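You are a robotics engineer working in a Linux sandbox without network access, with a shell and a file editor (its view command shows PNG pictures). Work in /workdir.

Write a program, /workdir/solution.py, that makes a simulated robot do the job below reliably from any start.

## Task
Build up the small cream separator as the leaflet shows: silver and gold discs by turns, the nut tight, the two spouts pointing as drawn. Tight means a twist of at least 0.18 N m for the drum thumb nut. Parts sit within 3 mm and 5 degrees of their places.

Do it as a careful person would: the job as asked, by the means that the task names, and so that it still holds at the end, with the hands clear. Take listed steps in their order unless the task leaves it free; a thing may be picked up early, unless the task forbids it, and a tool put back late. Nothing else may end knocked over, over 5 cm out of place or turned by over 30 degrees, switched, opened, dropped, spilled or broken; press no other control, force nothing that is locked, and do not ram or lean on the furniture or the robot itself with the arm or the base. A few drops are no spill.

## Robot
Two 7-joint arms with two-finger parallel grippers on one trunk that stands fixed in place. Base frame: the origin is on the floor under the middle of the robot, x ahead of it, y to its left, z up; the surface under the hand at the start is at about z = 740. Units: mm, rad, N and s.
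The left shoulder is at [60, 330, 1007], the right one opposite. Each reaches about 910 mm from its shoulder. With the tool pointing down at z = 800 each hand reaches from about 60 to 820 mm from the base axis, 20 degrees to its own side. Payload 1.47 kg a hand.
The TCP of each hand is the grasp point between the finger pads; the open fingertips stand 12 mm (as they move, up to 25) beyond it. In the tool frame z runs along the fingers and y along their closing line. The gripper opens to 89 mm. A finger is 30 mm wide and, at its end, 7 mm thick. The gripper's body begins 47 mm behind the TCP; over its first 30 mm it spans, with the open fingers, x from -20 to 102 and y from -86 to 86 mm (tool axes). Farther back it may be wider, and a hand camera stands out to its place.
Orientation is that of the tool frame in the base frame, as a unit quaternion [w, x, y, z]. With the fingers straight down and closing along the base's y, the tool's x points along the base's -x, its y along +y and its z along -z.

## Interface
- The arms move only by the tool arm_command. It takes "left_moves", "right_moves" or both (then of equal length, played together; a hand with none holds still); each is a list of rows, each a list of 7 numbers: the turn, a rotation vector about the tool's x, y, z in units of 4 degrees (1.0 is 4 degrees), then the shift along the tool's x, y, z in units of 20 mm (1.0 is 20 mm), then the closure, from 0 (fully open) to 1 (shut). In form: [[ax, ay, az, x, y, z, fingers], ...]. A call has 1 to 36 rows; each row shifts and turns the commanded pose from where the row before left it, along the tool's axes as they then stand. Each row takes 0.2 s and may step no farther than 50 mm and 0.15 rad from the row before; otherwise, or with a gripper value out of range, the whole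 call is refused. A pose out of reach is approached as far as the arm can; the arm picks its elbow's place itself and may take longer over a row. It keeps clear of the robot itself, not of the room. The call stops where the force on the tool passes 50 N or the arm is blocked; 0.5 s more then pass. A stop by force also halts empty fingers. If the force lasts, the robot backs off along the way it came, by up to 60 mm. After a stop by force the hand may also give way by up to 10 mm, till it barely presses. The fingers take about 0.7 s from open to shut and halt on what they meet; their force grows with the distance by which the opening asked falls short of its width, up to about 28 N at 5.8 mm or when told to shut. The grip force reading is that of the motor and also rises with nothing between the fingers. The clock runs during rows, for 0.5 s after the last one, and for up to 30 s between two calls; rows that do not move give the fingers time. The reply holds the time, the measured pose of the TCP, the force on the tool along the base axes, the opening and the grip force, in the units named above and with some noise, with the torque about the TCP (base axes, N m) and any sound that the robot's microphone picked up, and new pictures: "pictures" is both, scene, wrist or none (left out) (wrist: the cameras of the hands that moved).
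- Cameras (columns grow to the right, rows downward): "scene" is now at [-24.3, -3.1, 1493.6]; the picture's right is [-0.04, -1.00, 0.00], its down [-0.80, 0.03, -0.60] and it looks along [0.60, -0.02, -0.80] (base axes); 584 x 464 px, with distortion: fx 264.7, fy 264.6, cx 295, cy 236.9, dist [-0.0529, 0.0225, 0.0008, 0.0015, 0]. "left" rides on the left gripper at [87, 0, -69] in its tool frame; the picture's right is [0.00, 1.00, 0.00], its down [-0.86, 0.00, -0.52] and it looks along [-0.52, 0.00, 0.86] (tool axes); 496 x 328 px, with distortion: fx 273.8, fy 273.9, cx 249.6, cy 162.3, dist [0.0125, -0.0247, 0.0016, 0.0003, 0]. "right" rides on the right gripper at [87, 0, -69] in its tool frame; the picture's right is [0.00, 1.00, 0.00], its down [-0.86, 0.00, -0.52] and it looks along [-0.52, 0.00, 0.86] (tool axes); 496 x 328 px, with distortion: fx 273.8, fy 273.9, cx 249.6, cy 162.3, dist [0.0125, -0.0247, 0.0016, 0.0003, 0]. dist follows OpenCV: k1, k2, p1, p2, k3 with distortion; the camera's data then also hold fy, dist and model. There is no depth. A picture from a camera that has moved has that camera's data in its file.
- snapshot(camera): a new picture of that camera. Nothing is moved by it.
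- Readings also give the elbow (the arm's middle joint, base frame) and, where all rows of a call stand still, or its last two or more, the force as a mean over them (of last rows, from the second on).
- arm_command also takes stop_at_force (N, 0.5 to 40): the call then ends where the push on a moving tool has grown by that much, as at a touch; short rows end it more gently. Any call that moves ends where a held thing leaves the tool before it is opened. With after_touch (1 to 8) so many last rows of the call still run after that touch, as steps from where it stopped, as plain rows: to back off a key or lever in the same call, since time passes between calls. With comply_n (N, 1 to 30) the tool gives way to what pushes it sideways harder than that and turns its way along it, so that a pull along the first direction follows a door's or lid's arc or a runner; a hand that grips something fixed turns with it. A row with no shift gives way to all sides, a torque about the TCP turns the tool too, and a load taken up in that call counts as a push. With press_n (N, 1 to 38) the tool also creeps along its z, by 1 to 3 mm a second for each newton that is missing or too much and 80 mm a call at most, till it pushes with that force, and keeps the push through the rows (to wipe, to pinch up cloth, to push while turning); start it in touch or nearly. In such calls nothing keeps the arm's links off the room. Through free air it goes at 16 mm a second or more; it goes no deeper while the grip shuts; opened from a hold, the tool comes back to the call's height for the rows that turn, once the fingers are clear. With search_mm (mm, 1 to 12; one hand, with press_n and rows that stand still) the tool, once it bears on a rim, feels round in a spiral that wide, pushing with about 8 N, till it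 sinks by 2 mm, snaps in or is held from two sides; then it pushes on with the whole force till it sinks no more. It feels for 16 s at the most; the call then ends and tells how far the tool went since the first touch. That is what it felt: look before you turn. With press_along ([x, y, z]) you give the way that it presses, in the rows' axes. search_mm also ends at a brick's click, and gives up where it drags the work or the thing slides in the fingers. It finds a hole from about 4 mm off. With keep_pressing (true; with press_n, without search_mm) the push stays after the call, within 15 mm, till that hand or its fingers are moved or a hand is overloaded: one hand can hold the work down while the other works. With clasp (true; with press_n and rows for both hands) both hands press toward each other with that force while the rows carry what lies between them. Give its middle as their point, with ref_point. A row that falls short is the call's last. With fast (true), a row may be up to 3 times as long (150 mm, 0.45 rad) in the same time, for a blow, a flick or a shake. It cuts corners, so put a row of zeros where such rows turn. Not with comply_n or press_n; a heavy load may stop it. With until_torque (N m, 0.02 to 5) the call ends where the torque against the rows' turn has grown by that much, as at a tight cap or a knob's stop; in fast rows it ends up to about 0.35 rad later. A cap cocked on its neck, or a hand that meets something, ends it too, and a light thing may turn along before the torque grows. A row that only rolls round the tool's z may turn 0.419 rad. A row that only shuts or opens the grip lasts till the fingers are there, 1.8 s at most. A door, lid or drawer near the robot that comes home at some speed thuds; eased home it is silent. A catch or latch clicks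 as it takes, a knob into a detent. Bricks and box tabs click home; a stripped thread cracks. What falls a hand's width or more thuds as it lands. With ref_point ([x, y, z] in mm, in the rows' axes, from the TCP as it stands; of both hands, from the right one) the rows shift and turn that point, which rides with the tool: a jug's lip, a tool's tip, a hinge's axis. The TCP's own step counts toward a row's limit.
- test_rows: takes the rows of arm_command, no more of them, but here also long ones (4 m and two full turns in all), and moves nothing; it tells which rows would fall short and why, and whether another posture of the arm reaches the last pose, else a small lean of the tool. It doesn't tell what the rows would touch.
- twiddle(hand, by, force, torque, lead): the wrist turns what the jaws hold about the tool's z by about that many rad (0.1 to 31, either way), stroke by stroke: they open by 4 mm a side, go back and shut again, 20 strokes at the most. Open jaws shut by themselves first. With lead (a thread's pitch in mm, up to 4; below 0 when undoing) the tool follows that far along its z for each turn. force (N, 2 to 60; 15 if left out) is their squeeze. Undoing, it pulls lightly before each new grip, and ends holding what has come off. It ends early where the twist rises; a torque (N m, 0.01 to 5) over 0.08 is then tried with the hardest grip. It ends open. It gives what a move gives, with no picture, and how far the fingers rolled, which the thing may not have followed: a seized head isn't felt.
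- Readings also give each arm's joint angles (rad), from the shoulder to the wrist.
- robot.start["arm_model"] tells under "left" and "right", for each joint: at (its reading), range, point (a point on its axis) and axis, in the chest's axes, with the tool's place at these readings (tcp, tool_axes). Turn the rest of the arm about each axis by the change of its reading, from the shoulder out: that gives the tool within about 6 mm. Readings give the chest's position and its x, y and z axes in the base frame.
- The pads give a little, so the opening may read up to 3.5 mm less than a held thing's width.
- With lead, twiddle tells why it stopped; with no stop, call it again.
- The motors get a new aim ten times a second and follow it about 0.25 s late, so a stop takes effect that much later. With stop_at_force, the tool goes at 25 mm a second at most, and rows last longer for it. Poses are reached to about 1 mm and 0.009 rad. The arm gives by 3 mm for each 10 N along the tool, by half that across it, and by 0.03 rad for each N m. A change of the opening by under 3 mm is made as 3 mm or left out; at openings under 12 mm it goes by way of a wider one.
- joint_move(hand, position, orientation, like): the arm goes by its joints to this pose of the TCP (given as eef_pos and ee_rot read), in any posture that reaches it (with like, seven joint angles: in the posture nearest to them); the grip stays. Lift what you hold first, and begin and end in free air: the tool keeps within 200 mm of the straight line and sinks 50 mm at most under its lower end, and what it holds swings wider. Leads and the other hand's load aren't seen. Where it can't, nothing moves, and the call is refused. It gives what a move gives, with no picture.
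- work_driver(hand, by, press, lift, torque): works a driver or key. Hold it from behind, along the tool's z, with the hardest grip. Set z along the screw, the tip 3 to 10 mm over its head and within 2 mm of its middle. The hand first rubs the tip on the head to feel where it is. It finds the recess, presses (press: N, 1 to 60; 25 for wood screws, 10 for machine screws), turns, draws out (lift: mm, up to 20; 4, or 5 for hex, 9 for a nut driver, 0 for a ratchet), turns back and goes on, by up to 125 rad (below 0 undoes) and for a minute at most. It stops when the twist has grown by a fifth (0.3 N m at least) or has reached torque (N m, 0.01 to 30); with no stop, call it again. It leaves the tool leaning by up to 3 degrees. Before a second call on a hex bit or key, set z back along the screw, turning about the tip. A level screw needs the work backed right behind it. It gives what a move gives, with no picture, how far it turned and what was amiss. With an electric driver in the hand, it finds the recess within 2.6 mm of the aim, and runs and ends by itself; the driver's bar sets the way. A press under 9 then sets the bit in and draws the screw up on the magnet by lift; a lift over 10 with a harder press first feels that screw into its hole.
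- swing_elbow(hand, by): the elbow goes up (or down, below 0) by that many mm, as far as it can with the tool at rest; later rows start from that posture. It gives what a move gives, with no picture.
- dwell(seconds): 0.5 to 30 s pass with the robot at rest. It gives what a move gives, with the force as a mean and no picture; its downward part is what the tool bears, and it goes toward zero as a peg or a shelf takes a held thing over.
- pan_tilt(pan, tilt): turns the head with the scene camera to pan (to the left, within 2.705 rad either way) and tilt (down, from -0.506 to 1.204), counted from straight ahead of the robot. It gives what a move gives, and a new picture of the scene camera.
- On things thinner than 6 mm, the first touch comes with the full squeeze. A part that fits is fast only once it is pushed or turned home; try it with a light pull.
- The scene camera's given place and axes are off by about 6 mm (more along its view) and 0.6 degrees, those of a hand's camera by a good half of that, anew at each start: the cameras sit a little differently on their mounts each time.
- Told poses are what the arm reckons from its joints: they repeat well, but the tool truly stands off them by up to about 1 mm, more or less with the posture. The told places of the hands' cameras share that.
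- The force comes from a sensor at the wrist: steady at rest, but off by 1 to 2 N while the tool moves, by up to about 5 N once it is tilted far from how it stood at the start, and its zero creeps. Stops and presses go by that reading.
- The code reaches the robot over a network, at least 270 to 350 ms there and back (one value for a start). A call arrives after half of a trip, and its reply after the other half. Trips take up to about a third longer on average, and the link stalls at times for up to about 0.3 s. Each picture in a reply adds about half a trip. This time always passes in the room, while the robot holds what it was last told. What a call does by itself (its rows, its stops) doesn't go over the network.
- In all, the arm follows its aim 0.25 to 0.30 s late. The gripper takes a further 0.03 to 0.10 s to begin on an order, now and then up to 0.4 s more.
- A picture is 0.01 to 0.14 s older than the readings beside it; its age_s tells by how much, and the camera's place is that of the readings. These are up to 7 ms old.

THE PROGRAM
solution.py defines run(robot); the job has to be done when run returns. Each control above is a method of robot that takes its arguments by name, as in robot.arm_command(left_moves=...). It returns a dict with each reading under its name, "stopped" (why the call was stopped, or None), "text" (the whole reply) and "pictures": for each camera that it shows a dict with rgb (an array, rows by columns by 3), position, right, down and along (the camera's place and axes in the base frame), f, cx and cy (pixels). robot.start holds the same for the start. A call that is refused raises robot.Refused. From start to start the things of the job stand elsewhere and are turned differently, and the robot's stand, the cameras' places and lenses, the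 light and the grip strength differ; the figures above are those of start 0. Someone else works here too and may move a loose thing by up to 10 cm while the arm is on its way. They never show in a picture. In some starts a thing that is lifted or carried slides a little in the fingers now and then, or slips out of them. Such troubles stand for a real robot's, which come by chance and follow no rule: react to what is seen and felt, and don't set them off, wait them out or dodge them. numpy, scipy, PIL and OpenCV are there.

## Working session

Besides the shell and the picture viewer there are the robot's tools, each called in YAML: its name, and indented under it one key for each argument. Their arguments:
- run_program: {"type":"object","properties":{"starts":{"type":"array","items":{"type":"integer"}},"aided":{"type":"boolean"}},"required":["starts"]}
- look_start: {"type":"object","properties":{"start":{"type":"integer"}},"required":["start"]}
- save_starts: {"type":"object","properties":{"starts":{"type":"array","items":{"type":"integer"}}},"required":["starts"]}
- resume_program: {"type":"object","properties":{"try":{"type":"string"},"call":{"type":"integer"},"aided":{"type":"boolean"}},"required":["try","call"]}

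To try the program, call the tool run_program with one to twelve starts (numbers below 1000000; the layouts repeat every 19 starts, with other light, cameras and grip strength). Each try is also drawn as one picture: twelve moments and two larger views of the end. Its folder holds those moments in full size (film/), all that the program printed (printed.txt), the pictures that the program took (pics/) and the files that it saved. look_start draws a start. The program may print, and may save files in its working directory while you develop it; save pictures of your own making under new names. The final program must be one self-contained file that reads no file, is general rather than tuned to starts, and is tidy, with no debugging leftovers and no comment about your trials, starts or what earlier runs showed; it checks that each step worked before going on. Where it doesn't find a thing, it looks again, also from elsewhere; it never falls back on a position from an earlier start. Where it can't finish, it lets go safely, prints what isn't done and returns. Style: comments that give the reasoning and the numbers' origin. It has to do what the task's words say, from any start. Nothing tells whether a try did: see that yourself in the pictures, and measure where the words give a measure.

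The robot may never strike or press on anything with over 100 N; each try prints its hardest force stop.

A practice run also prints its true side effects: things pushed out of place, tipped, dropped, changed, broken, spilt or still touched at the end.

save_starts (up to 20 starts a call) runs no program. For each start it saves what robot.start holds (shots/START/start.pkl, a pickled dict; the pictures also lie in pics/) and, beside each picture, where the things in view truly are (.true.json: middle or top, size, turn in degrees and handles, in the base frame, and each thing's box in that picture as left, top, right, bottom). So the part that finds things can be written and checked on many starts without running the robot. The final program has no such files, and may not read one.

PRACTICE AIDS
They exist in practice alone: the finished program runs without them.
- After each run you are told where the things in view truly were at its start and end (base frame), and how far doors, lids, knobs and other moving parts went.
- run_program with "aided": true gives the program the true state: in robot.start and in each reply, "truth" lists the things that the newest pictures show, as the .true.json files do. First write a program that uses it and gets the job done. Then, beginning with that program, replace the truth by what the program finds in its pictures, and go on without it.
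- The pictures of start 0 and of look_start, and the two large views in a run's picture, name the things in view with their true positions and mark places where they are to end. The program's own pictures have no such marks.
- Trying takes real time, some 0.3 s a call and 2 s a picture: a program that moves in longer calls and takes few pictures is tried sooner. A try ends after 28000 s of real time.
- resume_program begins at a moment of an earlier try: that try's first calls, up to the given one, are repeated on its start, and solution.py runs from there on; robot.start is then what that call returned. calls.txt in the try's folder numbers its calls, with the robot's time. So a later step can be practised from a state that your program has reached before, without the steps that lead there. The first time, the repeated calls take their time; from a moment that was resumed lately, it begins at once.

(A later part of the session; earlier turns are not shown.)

```bash
cd /workdir; sed -n 860,1270p solution.py
```

```text
        axes = tool_axes(chain)
        turns = Rotation.from_matrix(axes[:-1].transpose(0, 2, 1) @ axes[1:]).as_rotvec(degrees=True)
        shifts = np.einsum("nji,nj->ni", axes[:-1], np.diff(chain[:, :3], axis=0))
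        rows = np.c_[turns / 4, shifts / 20, np.full(len(turns), closure)].tolist()
        for first in range(0, len(rows), 36):
            now = {key: value for key, value in options.items() if key != "pictures" or first + 36 >= len(rows)}
            reply = self.link.call("arm_command", **{f"{self.name}_moves": rows[first:first + 36]}, **now)
            if reply["stopped"] or "out of reach" in reply["text"]:
                self.aim = self.pose()
                return False
        # The joints stick by up to half a millimetre, so a reading corrects the aim only in part.
        drift = self.pose() - chain[-1]
        drift[3] = wrap(drift[3])
        self.aim = chain[-1] + (drift if "press_n" in options or "comply_n" in options else 0.25 * drift)
        return True

    def move(self, *way, step=35.0, settle=2, **options):
        """Go through these poses. Still rows at the end let the arm catch up with its aim."""
        poses = between([self.aim, *way], step, 7.5)
        return self.command(np.vstack([poses] + [poses[-1]] * settle), **options)

    def must_move(self, *way, **options):
        if not self.move(*way, **options):
            raise Trouble(f"the {self.name} hand stopped short ({self.link.last['stopped'] or 'out of reach'})")

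    def set_opening(self, opening, **options):
        self.opening = float(np.clip(opening, 0, OPEN))
        self.command(np.array([self.aim] * 2), **options)

    def holding(self):
        """Whether the fingers still stand on a part, short of the opening asked."""
        return self.load is not None and self.gap() > self.opening + 2.5

    def carried(self, pose):
        """The held part, were the tool at this pose."""
        axes = tool_axes(pose)
        yaw = None if self.load.yaw is None else wrap(self.load.yaw + pose[3])
        return Body(self.load.kind, pose[:3] + axes @ self.load.foot, axes @ self.load.axes, yaw, self.load.swell)

    def hold(self, body, pose):
        """Note that this body rides with the tool, which stands at this pose."""
        axes = tool_axes(pose)
        yaw = None if body.yaw is None else body.yaw - pose[3]
        self.load = Body(body.kind, (body.foot - pose[:3]) @ axes, axes.T @ body.axes, yaw, body.swell)

    def view(self):
        """What the hand's camera sees: the last reply's picture if there is one, else a new one."""
        pictures = self.link.last.get("pictures") or {}
        if self.name not in pictures:
            pictures = self.link.call("snapshot", camera=self.name)["pictures"]
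        return View(pictures[self.name], self.mount, self.pose(), self.gap())

    def sighting(self, point, distance, heading, lean):
        """The pose whose camera looks straight at a point from this far."""
        pose = np.r_[0, 0, 0, heading, lean, 0.0]
        pose[:3] = point - tool_axes(pose) @ (CAMERA + distance * SIGHT)
        return pose

    def home(self):
        """Beside the work and 300 mm over the table, out of the other arm's way."""
        return np.r_[self.shoulder[:2] + (280, self.side * 230), TABLE + 330, self.side * 40, 0, 0]

    def at_home(self):
        return np.linalg.norm(self.aim[:3] - self.home()[:3]) < 30

    def wound_up(self, far=90):
        """Whether the arm has drifted far from the elbow-up posture on which all reach is reckoned."""
        joints = np.degrees(self.read("joint angles"))
        strayed = np.linalg.norm(self.read("elbow") - self.posture(self.aim[None])[1][0])
        swung = abs(joints[0] + self.side * self.outward(self.aim))
        return strayed > far or swung > 75 or abs(joints[4]) > 100 or joints[5] < 0

    def unwind(self):
        """Go home by the joints, into the posture with the elbow up and the last joint centred."""
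        pose = self.home()
        angle = -self.side * np.radians(self.outward(pose))
        quaternion = np.roll(Rotation.from_matrix(tool_axes(pose)).as_quat(), 1)
        # The robot's search for a way may fail once and succeed the next time.
        self.link.call("joint_move", 4, hand=self.name, position=pose[:3].tolist(), orientation=quaternion.tolist(),
                       like=[angle, 0.0, 0.0, 2.0, 0.0, 1.2, 0.0])
        self.aim = self.pose()


class Link:
    """The robot, and the newest of each of its readings."""

    def __init__(self, robot):
        self.robot, self.last = robot, dict(robot.start)

    def call(self, control, tries=1, **arguments):
        try:
            reply = getattr(self.robot, control)(**arguments)
        except self.robot.Refused as refusal:
            if tries > 1:
                return self.call(control, tries - 1, **arguments)
            raise Trouble(f"{control} was refused ({refusal})") from refusal
        self.last = {**self.last, "pictures": {}, **reply}
        return reply


def apart(middles, radii, cylinders):
    """For each pose (first axis), the least distance between its balls and upright cylinders."""
    x, y, radius, top = cylinders.T
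    beside = np.hypot(middles[..., 0, None] - x, middles[..., 1, None] - y) - radius
    above = middles[..., 2, None] - top
    distance = np.where((beside > 0) & (above > 0), np.hypot(beside, above), np.maximum(beside, above))
    return (distance.min(2) - radii).min(1)


class Room:
    """What stands on the table, and the ways past it."""

    def __init__(self, hands):
        self.hands = hands
        self.stack, self.loose, self.pegs = [], [], []
        self.leaflet = self.latest = None
        self.rim_turn, self.failed = 0.0, []

    def cylinders(self, without=()):
        """Everything but these bodies.

        A missing part may stand anywhere, so the table then counts as full to the
        tank's height, and the stack as bearing the part that was last brought to it.
        """
        bodies = self.stack + self.loose
        lacking = len(bodies) + sum(hand.load is not None for hand in self.hands) <= len(STEPS)
        bodies += [self.latest] if lacking and self.latest else []
        found = [footprint(body) for body in bodies if body not in without]
        found += [[(*peg[:2], 7, TABLE + 41), (*peg[:2], 56, BOARD)] for peg in self.pegs
                  if not any(np.linalg.norm(body.foot - peg) < 8 for body in without)]
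        return np.vstack(found + [(600, 0, 2000, TABLE + 112 if lacking else 0)])

    def off_axis(self, point):
        return np.linalg.norm(point[:2] - self.stack[0].foot[:2])

    def off_leaflet(self, points):
        """From these points to the leaning sheet or what is behind it, less 25 mm for the head camera's error."""
        middle, angle = self.leaflet
        back, along, up = np.moveaxis((points - middle) @ np.array([toward(angle), toward(angle + 90), UP]).T, -1, 0)
        return np.linalg.norm(np.maximum([0.454 * up - 0.891 * back, abs(along) - 210, up - 265], 0), axis=0) - 25

    def clearance(self, hand, poses, gap, near=(), load=None):
        """The least distance from the hand to anything, for each pose. The fingers may be at the bodies `near`."""
        middles, radii = hand.balls(poses, gap)
        body, fingers = slice(FINGER_BALLS, None), slice(FINGER_BALLS)
        others = everything = self.cylinders([one for one in near if one.tip_angle() > 20])
        if near:
            # What the last of them lies on is no more in the fingers' way than the table is.
            others = self.cylinders(near)
            others[others[:, 3] < near[-1].lowest() + 2.5, 3] = 0
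        distances = [apart(middles[:, body], radii[body], everything) + 5,
                     (middles[:, body, 2] - radii[body]).min(1) - TABLE,
                     apart(middles[:, fingers], radii[fingers], others),
                     (self.off_leaflet(middles) - radii).min(1)]
        if not near:
            distances.append((middles[:, fingers, 2] - radii[fingers]).min(1) - TABLE)
        if load is not None:
            feet = poses[:, :3] + tool_axes(poses) @ load.foot
            distances += [apart(feet[:, None], 0, others + [0, 0, load.shape.radius, 0]),
                          self.off_leaflet(feet) - load.shape.radius]
            if load.kind in TROUGHS:
                trough = feet[:, None] + toward(load.yaw + poses[:, 3])[:, None] * np.array([70, 90, 110])[:, None]
                distances += [apart(trough + 18 * UP, 14, others), self.off_leaflet(trough).min(1) - 14]
        return np.minimum.reduce(distances)

    def note_peg(self, place):
        self.pegs = [peg for peg in self.pegs if np.linalg.norm(peg - place) > 40] + [place.copy()]

    def free_pegs(self):
        return [peg for peg in self.pegs if all(np.linalg.norm(peg - body.foot) > 50 for body in self.loose)]

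    def free_places(self, body, ground, room):
        """Places on the table with this much room round them, the nearest to a body first.

        Any point midway between two places where things have stood (`ground`) is sure to be on the table.
        """
        middles = (np.array(ground)[:, None, :2] + np.array(ground)[:, :2]).reshape(-1, 2) / 2
        middles = np.unique(np.round(middles / 20) * 20, axis=0)
        middles = np.c_[middles, np.full(len(middles), TABLE)]
        free = np.minimum(apart(middles[:, None] - 100 * UP, 0, self.cylinders([body])[:-1]), self.off_leaflet(middles))
        return sorted(middles[free > room], key=lambda place: np.linalg.norm(place - body.foot))

    def low_ways(self, start, goal, load):
        """Ways for a held part that rise only beside the goal, the safest first.

        Should the part slip, a short fall on the bare table leaves it upright,
        while a fall on another part makes it tumble.
        """
        back, ways = bearing(start - goal), []
        others = self.cylinders()[:-1] + [0, 0, load.shape.radius, 0]
        for up, angle, beside, bend in product((0, 25, 60, 100), (0, 40, -40, 80, -80), (90, 135),
                                               (0, 80, -80, 160, -160)):
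            first, high = raised(start, up), goal + np.r_[(load.shape.radius + beside) * toward(back + angle), 0, 0, 0]
            low = np.r_[high[:2], min(first[2], high[2]), high[3:]]
            ways.append([start, first, (first + low) / 2 + np.r_[bend * toward(back + 90), 0, 0, 0], low, high, goal])

        def risk(way):
            feet = between(way, 15, 90)
            feet = feet[:, :3] + tool_axes(feet) @ load.foot
            over = apart((feet * [1, 1, 0])[:, None], 0, others) < 0
            return (0.3 + np.minimum(feet[:, 2] - TABLE, 90) / 90 + 3 * over).sum()

        return sorted(ways, key=risk)

    @staticmethod
    def short_ways(hand, start, goal):
        """Ways up, across and down, the shortest first."""
        rises, middle = (0, 30, 60, 100, 150, 210, 280), (start + goal) / 2
        inward = np.r_[-toward(hand.outward(middle)), 0, 0, 0]
        stops = [[]] + [[raised(middle, up) + back * inward] for up in (60, 160, 260) for back in (-90, 0, 110)]
        if hand.load is None:
            stops += [[raised(middle * [1, 1, 1, 1, 0, 0], up)] for up in (0, 100)]
        ways = [[start, raised(start, up), *stop, raised(goal, down), goal]
                for up, down, stop in product(rises, rises, stops)]
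        return sorted(ways, key=lambda way: np.linalg.norm(np.diff(way, axis=0)[:, :3], axis=1).sum() + 20 * len(way))

    def route(self, hand, start, goal, gap, load=None):
        """The best way that is in reach and keeps 18 mm off everything, or at need 8 mm; or None."""
        ends, tested = np.array([start, goal]), {}
        room = self.clearance(hand, ends, gap, load=load)
        least = {bent: min(0, hand.slack(ends, bent).min() - 1) for bent in (5, None)}

        def free(a, b, margin, bent):
            key = (a.tobytes(), b.tobytes(), margin, bent)
            if key not in tested:
                poses = between([a, b], 20, 10)
                tested[key] = (hand.slack(poses, bent).min() >= least[bent]
                               and self.clearance(hand, poses, gap, load=load).min() >= margin)
            return tested[key]

        ways = self.short_ways(hand, start, goal)
        if load is not None and self.off_axis(goal) < 80 < self.off_axis(start):
            ways = self.low_ways(start, goal, load) + ways
        for across, bent in ((18, 5), (18, None), (8, None)):
            for way in ways:
                # Only a leg straight up or down may pass as near to things as its end does.
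                margins = [min(room[0] - 2, 0)] + [across] * (len(way) - 3)
                margins.append(min(room[1] - 2, 0 if np.allclose(way[-2][:2], goal[:2]) else across))
                if all(free(a, b, margin, bent) for a, b, margin in zip(way[:-1], way[1:], margins)):
                    return way[1:]
        return None


class Grip:
    """How a kind of part is held (mm, degrees).

    width: between the pads. spare: how much wider they come down. low: the
    lowest finger corner over the part's foot. depth: how far behind the
    fingertips the part's axis crosses the pads. aside: from that axis to the
    TCP, for a wall that is pinched. lean: the most that the tool may lean.
    """

    def __init__(self, width, spare, low, depth, lean, aside=0.0):
        self.width, self.opening, self.low, self.depth = width, min(width + spare, OPEN), low, depth
        self.lean, self.aside = lean, aside

    def height(self, lean):
        """The height of the held point over the foot, and how far toward the pad's low corner it lies."""
        back, angle = -6 * np.clip(lean / 15, -1, 1), np.radians(abs(lean))
        return self.low + self.depth * np.cos(angle) + (15 - abs(back)) * np.sin(angle), back

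    def poses(self, foot, headings, lean, side):
        height, back = self.height(lean)
        poses = np.zeros((len(headings), 6))
        poses[:, 3], poses[:, 4] = headings, lean
        held = [back, side * self.aside, finger_reach(self.width) - self.depth]
        poses[:, :3] = foot + height * UP - tool_axes(poses) @ held
        return poses


# The widths are those of the shapes above; the leans are as far as the hand stays clear of the part itself.
DISC_GRIP = Grip(56, 18, -7, 5, 40)
GRIPS = {
    "base": Grip(14, 26, 44, 12, 48),
    "silver": DISC_GRIP,
    "gold": DISC_GRIP,
    "top": Grip(22.4, 24, 17.5, 6, 32),
    "hood": Grip(67.6, 21, 16, 8, 40),
    "nut": Grip(26.4, 22, 3, 5, 40),
    "milk": Grip(5, 13, 24, 8, 32, 54.3),
    "cream": Grip(5, 13, 24, 8, 32, 54.3),
    "chamber": Grip(5, 13, 29, 8, 32, 54.3),
    "float": Grip(13.6, 22, 12.5, 6, 32),
    "tank": Grip(23.6, 30, 83, 10, 52),
}
# A disc that lies on the table offers only its 1.5 mm rim to the very fingertips.
FLAT_GRIP = Grip(56, 8, 1, 0.8, 0)
LEANS = (0, 8, 16, 24, 32, 40, 46, 52, -8, -16, -24)
# From this far over its grip the open fingers clear a part, and the camera shows all of it.
LOOK_RISE = 65


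def grip_for(body):
    return FLAT_GRIP if GRIPS[body.kind] is DISC_GRIP and body.foot[2] < PEG_SHOULDER - 4 else GRIPS[body.kind]


class Transfer:
    """One hand's way to take a part with a grip and to set it down at a target, over which it first rises by `lift`."""

    def __init__(self, hand, grip, body, pick, target, place, lift, cost):
        self.hand, self.grip, self.body, self.pick = hand, grip, body, pick
        self.target, self.place, self.lift, self.cost = target, place, lift, cost


def pose_costs(room, hand, poses, rise, gap, near, least):
    """How awkward it is to come down to each pose; infinite if it is out of reach or within `least` mm of a thing."""
    slack = np.minimum(hand.slack(poses), hand.slack(raised(poses, rise)))
    costs, good = np.full(len(poses), np.inf), slack > 3
    if good.any():
        clear = np.minimum.reduce([room.clearance(hand, raised(poses[good], up), gap, near) for up in (0, 30)])
        costs[good] = np.where(clear > least, 0.08 * abs(poses[good, 3] - hand.outward(poses[good]))
                               + 0.04 * np.maximum(-hand.side * poses[good, 1], 0)
                               - 0.25 * np.minimum(slack[good], 35) - 2.0 * np.minimum(clear, 10), np.inf)
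    # Each failure makes poses like it dearer, so that the next try goes about it differently.
    for pose in room.failed:
        costs += 8 * (abs(poses - pose) < [40, 40, 40, 25, 12, 90]).all(1)
    return costs


def plan_transfer(room, hand, body, target, lift, upright, least):
    """This hand's ways to take a standing part to the place of `target`, the easiest for each lean.

    The tool keeps its lean, so the part stays upright. If the target has a yaw,
    the part has to end at it, give or take the turns after which it repeats.
    """
    grip = grip_for(body)
    stack = room.stack + [body] if room.off_axis(target.foot) < 20 else [target]
    source = room.stack + [body] if room.off_axis(body.foot) < 60 else [body]
    headings = hand.outward(body.foot) + np.arange(-140.0, 141, 10)
    if grip is FLAT_GRIP:
        headings += wrap(room.rim_turn - headings, 30)
    ends, allowed = hand.outward(target.foot) + np.arange(-140.0, 141, 10), True
    if target.yaw is not None:
        turn = target.yaw - body.yaw
        ends += wrap(headings[0] + turn - ends[0], 10)
        allowed = abs(wrap(ends - headings[:, None] - turn, PERIODS[body.kind])) < 1
    leans = [lean for lean in LEANS if abs(lean) <= (0 if upright else grip.lean)]
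    for lean, side in product(leans, (-1, 1) if grip.aside else (0,)):
        picks, places = grip.poses(body.foot, headings, lean, side), grip.poses(target.foot, ends, lean, side)
        first = pose_costs(room, hand, picks, LOOK_RISE, grip.opening, source, least)
        # The camera should see the part past its neighbours.
        eyes = picks[:, :3] + tool_axes(picks) @ CAMERA
        sight = np.linspace(eyes, np.tile(body.at(body.shape.height), (len(eyes), 1)), 7, axis=1)
        first += 30 * (apart(sight, 6, room.cylinders(source)) < 0)
        if body.kind in TROUGHS:
            first[abs(wrap(headings + 90 * side - body.yaw)) < 40] = np.inf
        if np.isfinite(first).any():
            total = first[:, None] + pose_costs(room, hand, places, lift, grip.width + 12, stack, least)
            total = np.where(allowed, total + 0.02 * abs(ends - headings[:, None]) + max(0.6 * lean, -lean), np.inf)
            i, j = np.unravel_index(total.argmin(), total.shape)
            if np.isfinite(total[i, j]):
                yield Transfer(hand, grip, body, picks[i], target, places[j], lift, total[i, j])


class Pinch:
    """A grip across a part's widest circle, which lies `height` over its foot, for a part that lies anyhow."""

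    aside = 0.0

    def __init__(self, width, height):
        self.width, self.height, self.opening = width, height, min(width + 18, OPEN)
        # A part that is pinched at its very foot can be rolled further on that edge, turning between the pads.
        self.rolls = height < 1

    def poses(self, body, headings, leans, twist):
        """Tool poses at these angles, then twisted about the part's axis; and how deep the pads take the circle.

        That is up to 8 mm, as far as the fingers' low corner stays 1.5 mm over the floor.
        """
        centre, angles = body.at(self.height), np.c_[np.zeros((len(leans), 3)), headings, leans, 0 * leans]
        axes = Rotation.from_rotvec(twist * body.axes[:, 2], degrees=True).as_matrix() @ tool_axes(angles)
        back = 6 * np.clip(axes[:, 2, 0] / -0.25, -1, 1)
        corner = abs(axes[:, 2, 0]) * (15 - abs(back)) + abs(axes[:, 2, 1]) * (self.opening / 2 + 7)
        depths = np.minimum((centre[2] - corner - body.lowest() - 1.5) / np.maximum(-axes[:, 2, 2], 0.01), 8)
        points = centre - np.einsum("nij,nj->ni", axes, np.c_[back, 0 * back, finger_reach(self.width) - depths])
        return np.array([pose_of(*one) for one in zip(points, axes, headings)]), depths


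DISC_PINCH = Pinch(56, 0.75)
PINCHES = {"base": Pinch(67.6, 3.5), "silver": DISC_PINCH, "gold": DISC_PINCH, "top": Pinch(56.6, 0.75),
           "hood": Pinch(67.6, 16), "nut": Pinch(26.4, 6.5), "float": Pinch(49.2, 5)}
# A disc that is rolled down to this tilt falls onto its foot, as it topples only at 73 degrees.
ROLLED = 38.0


def pinch_picks(room, hand, body, headings, leans, least):
    """For each heading and lean, the cost and the pose of the best pinch of a fallen part."""
    pinch = PINCHES[body.kind]
    near = room.stack + [body] if room.off_axis(body.at(pinch.height)) < 60 else [body]
    best, picks = np.full(len(leans), np.inf), np.zeros((len(leans), 6))
    for twist in (0,) if abs(body.axes[2, 2]) > 0.99 else (0, 18, -18, 35, -35):
        poses, depths = pinch.poses(body, headings, leans, twist)
        costs = pose_costs(room, hand, poses, LOOK_RISE, pinch.opening, near, least)
        costs += 4 * (8 - depths) + 0.3 * abs(twist)
        better = (costs < best) & (depths > 1.5)
        best[better], picks[better] = costs[better], poses[better]
    return best, picks


def pinch_releases(room, hand, kind, places, leans):
    """Costs and poses for letting go, by place, heading and lean: as low as leaves the hand 6 mm over the table."""
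    pinch = PINCHES[kind]
    spots = np.array([(*place, hand.outward(place) + turn, lean, 0)
                      for place in places for turn in range(-180, 180, 15) for lean in leans])
    balls = hand_balls(pinch.opening)
    spots[:, 2] += 6 + (balls[:, 3] - tool_axes(spots)[:, 2] @ balls[:, :3].T).max(1)
    ahead = np.c_[toward(spots[:, 3]), 0 * spots[:, :3]]
    # Rolling a disc on its edge takes the hand up to 22 mm ahead or back.
    ends = [raised(spots + far * ahead, abs(far) / 2) for far in ((-22, 0, 22) if pinch.rolls else (0,))]
    costs = np.maximum.reduce([pose_costs(room, hand, poses, 60, pinch.opening, [Body(kind, places[0])], 4.0)
                               for poses in ends])
```

```bash
cd /workdir; sed -n 1270,1660p solution.py
```

```text
                               for poses in ends])
    return costs.reshape(len(places), -1, len(leans)), spots.reshape(len(places), -1, len(leans), 6)


def plan_righting(room, hand, body, places, least):
    """This hand's ways to swing a fallen part about its level diameter and to let it go nearly upright.

    From there it rocks onto its foot. Where the hand has no room for the swing,
    the part is just laid where the hand could lean over it by 60 degrees.
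    """
    pinch, shape, axis = PINCHES[body.kind], body.shape, body.axes[:, 2]
    centre, leans = body.at(pinch.height), np.arange(-60.0, 81, 5)
    turns = np.arange(0.0, 360, 15) if abs(axis[2]) > 0.99 else bearing(axis) + np.array([0, 180])
    headings, tilts = np.array(list(product(hand.outward(centre) + wrap(turns - hand.outward(centre)), leans))).T
    first, picks = pinch_picks(room, hand, body, headings, tilts, least)
    if not np.isfinite(first).any():
        return
    second, spots = pinch_releases(room, hand, body.kind, places, leans)
    roomy = second[..., list(leans).index(60)]
    topples = np.degrees(np.arctan2(shape.radius, shape.height / 2))
    for index in np.nonzero(np.isfinite(first))[0]:
        pick, cost, tilt = picks[index], first[index], tilts[index]
        tip = np.degrees(np.arctan2(axis @ toward(headings[index]), axis[2]))
        over = (centre - pick[:3]) @ tool_axes(pick)
        for number, lean in enumerate(leans):
            costs, left = second[..., number], wrap(tip - lean + tilt)
            if lean == tilt and abs(left) > topples - 10:
                costs = costs + 300 + (roomy if tip < 0 or abs(tip) > 170 else np.roll(roomy, 12, axis=1))
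            elif abs(left) > (95 if pinch.rolls else max(topples - 10, abs(tip) - 90)):
                continue
            place = spots[..., number, :].reshape(-1, 6)[costs.argmin()]
            last = np.radians(min(abs(left), ROLLED) if pinch.rolls and abs(left) <= 95 else left)
            lowest = ((shape.hull - pinch.height * UP) @ [np.sin(last), 0, np.cos(last)]).min()
            drop = max(place[2] + tool_axes(place)[2] @ over + lowest - TABLE, 0)
            total = (cost + costs.min() + max(abs(left) - 12, 0.2 * abs(left)) + 0.15 * (abs(tilt) + abs(lean))
                     + (4.0 if pinch.rolls else 0.8) * drop)
            if np.isfinite(total):
                yield Transfer(hand, pinch, body, pick, Body(body.kind, np.r_[place[:2], TABLE]), place, 60, total)


# From 450 mm a hand's camera takes in 800 by 540 mm, so these views cover all that the arms can reach.
SURVEY = {"left": [(400, 280), (760, 270)], "right": [(420, -150), (460, -520), (720, -470), (760, -120)]}
# How often a step is begun anew before it is given up.
TRIES = 6


class Lookout:
    """Moves the hands about, and keeps track of where things are."""

    def __init__(self, robot):
        self.link = Link(robot)
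        self.hands = [Hand(self.link, "left"), Hand(self.link, "right")]
        self.room = Room(self.hands)
        self.centres = {}
        self.hints, self.ground, self.doubted, self.fallen = [], [], [], set()

    def travel(self, hand, goal, **options):
        way = self.room.route(hand, hand.aim, goal, max(hand.gap(), hand.opening), hand.load)
        if way is None:
            raise Trouble(f"there is no free way for the {hand.name} hand")
        hand.must_move(*way, **options)

    def park(self, hand):
        try:
            if not hand.at_home():
                self.travel(hand, hand.home())
        except Trouble:
            # Where rows fall short, the joints still find a way. It may dip by 50 mm, so the hand first rises.
            clear = self.room.cylinders()[:, 3].max() + 80
            for inward in (0, 80):
                if hand.aim[2] < clear:
                    nearer = hand.aim[:3] - inward * toward(hand.outward(hand.aim))
                    hand.move(np.r_[nearer[:2], clear + 20, hand.aim[3:]])
            if hand.aim[2] < clear or hand.load:
                raise
        if hand.wound_up() or not hand.at_home():
            hand.unwind()

    def go(self, hand, goal):
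        """Move there past everything, once the other arm is out of the way, and take a picture."""
        self.park(self.hands[hand is self.hands[0]])
        if hand.load is None and hand.wound_up(160):
            self.park(hand)
        self.travel(hand, goal, pictures="wrist")
        return hand.view()

    def look_at(self, hand, point, distance, lean=31, swing=0):
        """A picture of a point from the clear pose nearest to the wanted one; None if the hand gets to no such pose.

        At a lean of 31 degrees the camera looks straight down.
        """
        choices = [(abs(tilt - lean) + 0.3 * abs(turn - swing) + 60 * abs(far - 1),
                    hand.sighting(point, far * distance, hand.outward(point) + turn, tilt))
                   for tilt in (0, 10, 20, 31, 40, 50) for turn in range(-120, 121, 20) for far in (0.85, 1, 1.2)]
        poses = np.array([pose for _, pose in sorted(choices, key=lambda choice: choice[0])])
        poses = poses[hand.slack(poses) > 12]
        if len(poses):
            poses = poses[self.room.clearance(hand, poses, max(hand.gap(), hand.opening)) > 22]
        if not len(poses):
            return None
        eyes, points = poses[:, :3] + tool_axes(poses) @ CAMERA, np.tile(point, (len(poses), 1))
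        hidden = np.any([body.hides(points, eyes) for body in self.room.stack + self.room.loose], 0)
        try:
            return self.go(hand, poses[hidden.argmin()])
        except Trouble:
            self.park(hand)
            return None

    def nearest_hand(self, point):
        return min(self.hands, key=lambda hand: np.linalg.norm(point - hand.shoulder))

    def find_stand(self):
        """Clear the head camera's view, and find the stand and the leaflet with it."""
        for hand in self.hands:
            hand.unwind()
        stand = None
        for pan, tilt in ((-0.1, 0.92), (0.3, 0.85), (-0.5, 0.85), (0.0, 0.7), (0.1, 1.1)):
            view = View(self.link.call("pan_tilt", pan=pan, tilt=tilt)["pictures"]["scene"])
            stands = [body for body in detect(view, ["stand"]) if body.merit > 0.55]
            stand = stand or max(stands, key=lambda body: body.merit, default=None)
            self.room.leaflet = self.room.leaflet or find_leaflet(view)
            if stand and self.room.leaflet:
                self.room.stack = [stand]
                return
        raise Trouble("the stand and the leaflet were not found")

    def set_camera(self, hand):
        """Calibrate a hand's camera on the stand. Returns the views taken, the one from afar first."""
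        hand.opening = 0
        far = self.look_at(hand, self.room.stack[0].at(60), 400)
        if far is None:
            raise Trouble(f"the {hand.name} hand can't look at the stand")
        stand = Body("stand", locate(far, self.room.stack[0], grid(40, 1.5), STANDING).foot)
        views = [self.look_at(hand, stand.at(105), 180, lean, swing)
                 for lean, swing in ((40, -60), (0, -80), (0, 0), (40, 0), (40, 60), (0, 80))]
        views = [view for view in views if view]
        mount, stand, quality = calibrate(views, stand) if len(views) > 3 else (None, None, 0)
        if quality < 0.55:
            raise Trouble(f"the {hand.name} camera could not be set by the stand")
        hand.mount = mount
        far.remount(mount)
        # Each arm keeps its own measure of the stand, which has that arm's errors in it.
        self.centres[hand] = self.room.stack[0].foot = stand.foot
        return [far, *views]

    def survey(self):
        """Calibrate both cameras, and find the crank and the parts."""
        wide, close = [], []
        for hand in self.hands[::-1]:
            views = self.set_camera(hand)
            close += views
            wide += views[:1] + [self.look_at(hand, np.r_[spot, TABLE], 450) for spot in SURVEY[hand.name]]
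        self.room.stack[0].yaw = crank_direction(close, self.room.stack[0])
        self.take_stock([view for view in wide if view])
        self.search()

    def wanted(self):
        return [kind for kind, _ in STEPS[len(self.room.stack) - 1:]]

    def missing(self):
        kinds = self.wanted()
        for body in self.room.loose:
            kinds.remove(body.kind)
        return kinds

    def take_stock(self, views):
        """Add the missing parts that these pictures show: large ones first, and no two in one place."""
        found = []
        for view in views:
            for body in detect(view, [kind for kind in SHAPES if kind in set(self.missing()) - self.fallen]):
                if body.kind in TROUGHS:
                    body.yaw = trough_direction(view, body)
                if body.kind not in TROUGHS or body.yaw is not None:
                    found.append(body)
        for body in sorted(found, key=lambda body: (list(SHAPES).index(body.kind), -body.merit)):
            if (body.merit > 0.62 and body.kind in self.missing()
                    and not any(overlap(body, other) for other in self.room.loose + self.room.stack[:1])):
                self.room.loose.append(body)
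                self.ground.append(body.foot)
                if body.foot[2] > TABLE + 10:
                    self.room.note_peg(body.foot)

    def lose(self, body):
        """A part is not where it was; it will be looked for round that place first."""
        self.room.loose.remove(body)
        self.hints.append(body.foot)

    def measure(self, hand, view, guess, floor):
        """A part that lies anyhow near a guess, by this picture and two more from other sides; or None."""
        swing = view.tool[3] - hand.outward(guess.middle())
        views = [self.look_at(hand, guess.middle(), 280, 0, wrap(swing + turn)) for turn in (120, -120)]
        views = [view] + [other for other in views if other]
        body = triangulate(views, guess, floor, self.neighbours(guess))
        if len(views) < 2 or body.merit < 0.65 or body.lowest() < TABLE - 6:
            return None
        # It may be a part that is known already, or a piece of a trough or of the crank.
        for other in self.room.loose + self.room.stack:
            if other.shape is body.shape and np.linalg.norm(body.middle() - other.middle()) < 12:
                return None
            if len(appendages(other)) and apart(body.middle()[None, None], 0, appendages(other)) < -2:
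                return None
        rest = min((TABLE, BOARD, PEG_SHOULDER), key=lambda level: abs(level - body.lowest()))
        if abs(rest - body.lowest()) < 4:
            body = Body(body.kind, body.foot, np.eye(3) if body.tip_angle() < 5 else body.axes)
            body.foot[2] += rest - body.lowest()
        if body.kind in TROUGHS:
            yaws = [yaw for view in views if (yaw := trough_direction(view, body)) is not None]
            body.yaw = yaws[0] if yaws else None
        return None if body.kind in TROUGHS and body.yaw is None else body

    def may_lie_at(self, point, tried):
        return (self.room.off_leaflet(point) > 0 and min(np.linalg.norm(point - place) for place in self.ground) < 300
                and all(np.linalg.norm((point - place)[:2]) > 25 for place in tried))

    def on_table(self, view, point):
        """Whether the mat or the pegs' board is round this point, and not the floor beyond the table's edge."""
        round_it = np.r_[point[:2], TABLE] + 75 * toward(np.arange(0.0, 360, 10))
        round_it = round_it[view.shows(round_it, self.room.stack + self.room.loose)]
        return (len(round_it) < 6 or any(np.linalg.norm(point - peg) < 90 for peg in self.room.pegs)
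                or tinted("mat", view.sample(view.rgb, view.project(round_it)[None])).mean() > 0.4)

    def find_fallen(self, hand, view, tried):
        """Add a missing part that this picture shows in any attitude, on the table or in the stand's cup."""
        for kind in sorted(set(self.missing()) & self.fallen):
            known = self.room.stack + self.room.loose
            guesses = [(body, body.middle(), TABLE) for body in detect(view, [kind])
                       if not any(overlap(body, other) for other in known)]
            for floor in (TABLE, CUP):
                points = [point for point in strays(view, kind, known, floor) if self.may_lie_at(point, tried)
                          and (self.on_table(view, point) if floor == TABLE else self.room.off_axis(point) < 60)]
                for point in points[:3]:
                    blockers = self.neighbours(Body(kind, point))
                    guesses += [(guess, point, floor) for guess in tumbled(view, kind, point, floor, blockers)[:1]]
            for guess, point, floor in sorted(guesses, key=lambda guess: -guess[0].merit)[:2]:
                if guess.merit > 0.58 and self.may_lie_at(point, tried):
                    tried.append(point)
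                    body = self.measure(hand, view, guess, floor)
                    if body:
                        self.room.loose.append(body)
                        break

    def search(self):
        """Look until no part is missing: round the hinted places, then all over the table from new sides."""
        spots = [np.r_[x, y, TABLE] for y in (300, 30, -240, -510) for x in (380, 700)]
        looks = [(np.r_[hint[:2], TABLE], swing) for swing in (0, 80, -80) for hint in self.hints]
        tried, self.doubted = self.doubted, []
        for point, swing in looks + [(spot, swing) for swing in (60, -60) for spot in spots]:
            if not self.missing():
                break
            hand = self.nearest_hand(point)
            hand.opening = 0
            view = self.look_at(hand, point, 360, swing=swing)
            if view:
                self.take_stock([view])
                self.find_fallen(hand, view, tried)
        # What was not found standing may have fallen over.
        self.fallen.update(self.missing())
        self.hints = self.hints[-3:] if self.missing() else []

    def neighbours(self, body):
        return [other for other in self.room.loose + self.room.stack
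                if other is not body and np.linalg.norm(other.foot[:2] - body.foot[:2]) < 220]

    def confirm(self, view, body):
        """The body as this close picture shows it, within 8 mm of where it was."""
        blockers = self.neighbours(body)
        seen = locate(view, body, grid(8, 1), STANDING if body.tip_angle() < 1 else TIPPED, blockers,
                      pivot=body.shape.height / 2)
        if seen.merit < 0.5 or colouring(view, seen, blockers) < 0.5:
            self.lose(body)
            raise Trouble(f"the {NAMES[body.kind]} is not where it was")
        return seen

    def check_neighbours(self, view, body):
        """Someone may have moved a part that this picture should show, perhaps into the hand's way."""
        for other in self.neighbours(body):
            blockers = self.neighbours(other)
            if other in self.room.loose and visible_outline(view, other, blockers)[3] > 0.7:
                seen = locate(view, other, grid(8, 1), STANDING, blockers, tries=2)
                if seen.merit < 0.4:
                    self.lose(other)
                    raise Trouble(f"the {NAMES[other.kind]} is not where it was")

    def read_socket(self, base):
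        """Look at the drum base from the side to learn how its socket is turned."""
        for hand in sorted(self.hands, key=lambda hand: np.linalg.norm(base.foot - hand.shoulder)):
            for angle in (90, -90, 180, 0):
                view = self.look_at(hand, base.at(40) + 100 * toward(hand.outward(base.foot) + angle), 200, 20)
                if view is None or visible_outline(view, base, self.neighbours(base))[3] < 0.5:
                    continue
                yaw, plainness = socket_direction(view, self.confirm(view, base), self.neighbours(base))
                if plainness > 0.09:
                    base.yaw = yaw
                    return
        raise Trouble("the drum base's marks were not seen")


# 0.18 N m is asked; the rest allows for the wrist sensor's error.
TIGHT = 0.26
# The drum's square socket can turn this far (degrees) each way on the spindle.
SOCKET_PLAY = 8.0
# How far above its seat a part may come to rest, and how far below it the hand aims. The arm's height is good to 2 mm.
# On the stand a disc slides on by itself, the nut waits on the thread's start, and the float's well is 8 mm deep.
LANDINGS = {None: (3.5, 4), "silver": (12, 0), "gold": (12, 0), "nut": (13, 4), "float": (6, 4)}
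# Each ring has 1.7 mm of play on the next, so the uppermost may stand up to 5 mm aside. These shifts cover that.
RING_TRIES = [*2.7 * toward(np.array([0.0, 180, 60, 240, 120, 300])), *5 * toward(np.arange(20.0, 360, 40))]
# The heights over its seat at which a part is looked for on the stand.
HEIGHTS = np.arange(-12.0, 13)[:, None] * UP


def lies_over(body):
    """Whether a part is tipped too far for its usual grip. A disc is that already when its rim is off the floor."""
    return body.tip_angle() > (5 if grip_for(body) is FLAT_GRIP else 20)


def easiest(plans):
    return min((transfer for plan in plans for transfer in plan), key=lambda transfer: transfer.cost, default=None)


class Job(Lookout):
    """Builds the separator, one checked step after the other."""

    def __init__(self, robot):
        super().__init__(robot)
        self.bearer = None
        self.nut_tight = self.slid_up = False

    def target(self, hand, kind, seat):
        stand = self.room.stack[0]
        yaw = stand.yaw + TROUGHS.get(kind, 0) if kind in PERIODS else None
        return Body(kind, self.centres.get(hand, stand.foot) + seat * UP, yaw=yaw)

    def plan_to_stand(self, body, seat, least):
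        """A disc is let go on the stem, just before the fingertips (7 mm below it) meet what is under it."""
        target = self.target(None, body.kind, max(seat + 6, 120) if GRIPS[body.kind] is DISC_GRIP else seat)
        top = max(part.at(part.shape.height)[2] for part in self.room.stack)
        return easiest(plan_transfer(self.room, hand, body, target, max(top + 22 - target.foot[2], 30),
                                     body.kind == "nut", least) for hand in self.hands)

    def plan_to_table(self, body, seat, least):
        """A transfer to a free place from which the part can then be taken to the stand. A disc needs an empty peg."""
        index, room = self.room.loose.index(body), 30 + (125 if body.kind in TROUGHS else body.shape.radius)
        places = self.room.free_pegs() if body.kind in ON_PEGS else self.room.free_places(body, self.ground, room)
        for place in places[:30]:
            transfer = easiest(plan_transfer(self.room, hand, body, Body(body.kind, place), 45, False, least)
                               for hand in self.hands)
            if transfer:
                yaw = None if body.yaw is None else body.yaw + transfer.place[3] - transfer.pick[3]
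                self.room.loose[index] = Body(body.kind, place, yaw=yaw)
                onward = self.plan_to_stand(self.room.loose[index], seat, 5.0)
                self.room.loose[index] = body
                if onward:
                    return transfer
        return None

    def plan_upright(self, body, least):
        """A way to stand a fallen part up, at one of the nearest free places that lie well apart."""
        places = []
        for place in self.room.free_places(body, self.ground, body.shape.radius + 40):
            if len(places) < 16 and all(np.linalg.norm(place - other) > 70 for other in places):
                places.append(place)
        if not places or body.kind not in PINCHES:
            return None
        return easiest(plan_righting(self.room, hand, body, places, least) for hand in self.hands)

    def plan(self, kind, seat):
        """The next transfer for this step. The hand's balls are a few mm oversize, which a last try makes use of."""
        bodies = [body for body in self.room.loose if body.kind == kind]
        if not bodies:
            raise Trouble(f"the {NAMES[kind]} was not found")
        # A part that has fallen is seen to first, while it is fresh in mind where it lies.
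        fallen = [body for body in bodies if lies_over(body)]
        if kind == "base" and not fallen and bodies[0].yaw is None:
            self.read_socket(bodies[0])
        for least in (1.0, -6.0):
            if fallen and (transfer := self.plan_upright(fallen[0], least)):
                return transfer
            for planner in (self.plan_to_stand, self.plan_to_table):
                transfers = (planner(body, seat, least) for body in bodies if body not in fallen)
                if transfer := easiest([filter(None, transfers)]):
                    return transfer
        # It may be no such part at all, so the next search passes it over.
        self.lose(bodies[0])
        self.fallen.add(kind)
        self.doubted = [bodies[0].middle()]
        raise Trouble(f"no hand can take the {NAMES[kind]}")

    def aim_at(self, transfer):
        """Look at the part from just above its grip. Returns the grip's pose by that look, and the way up from it."""
        hand, body = transfer.hand, transfer.body
        if hand.wound_up():
```

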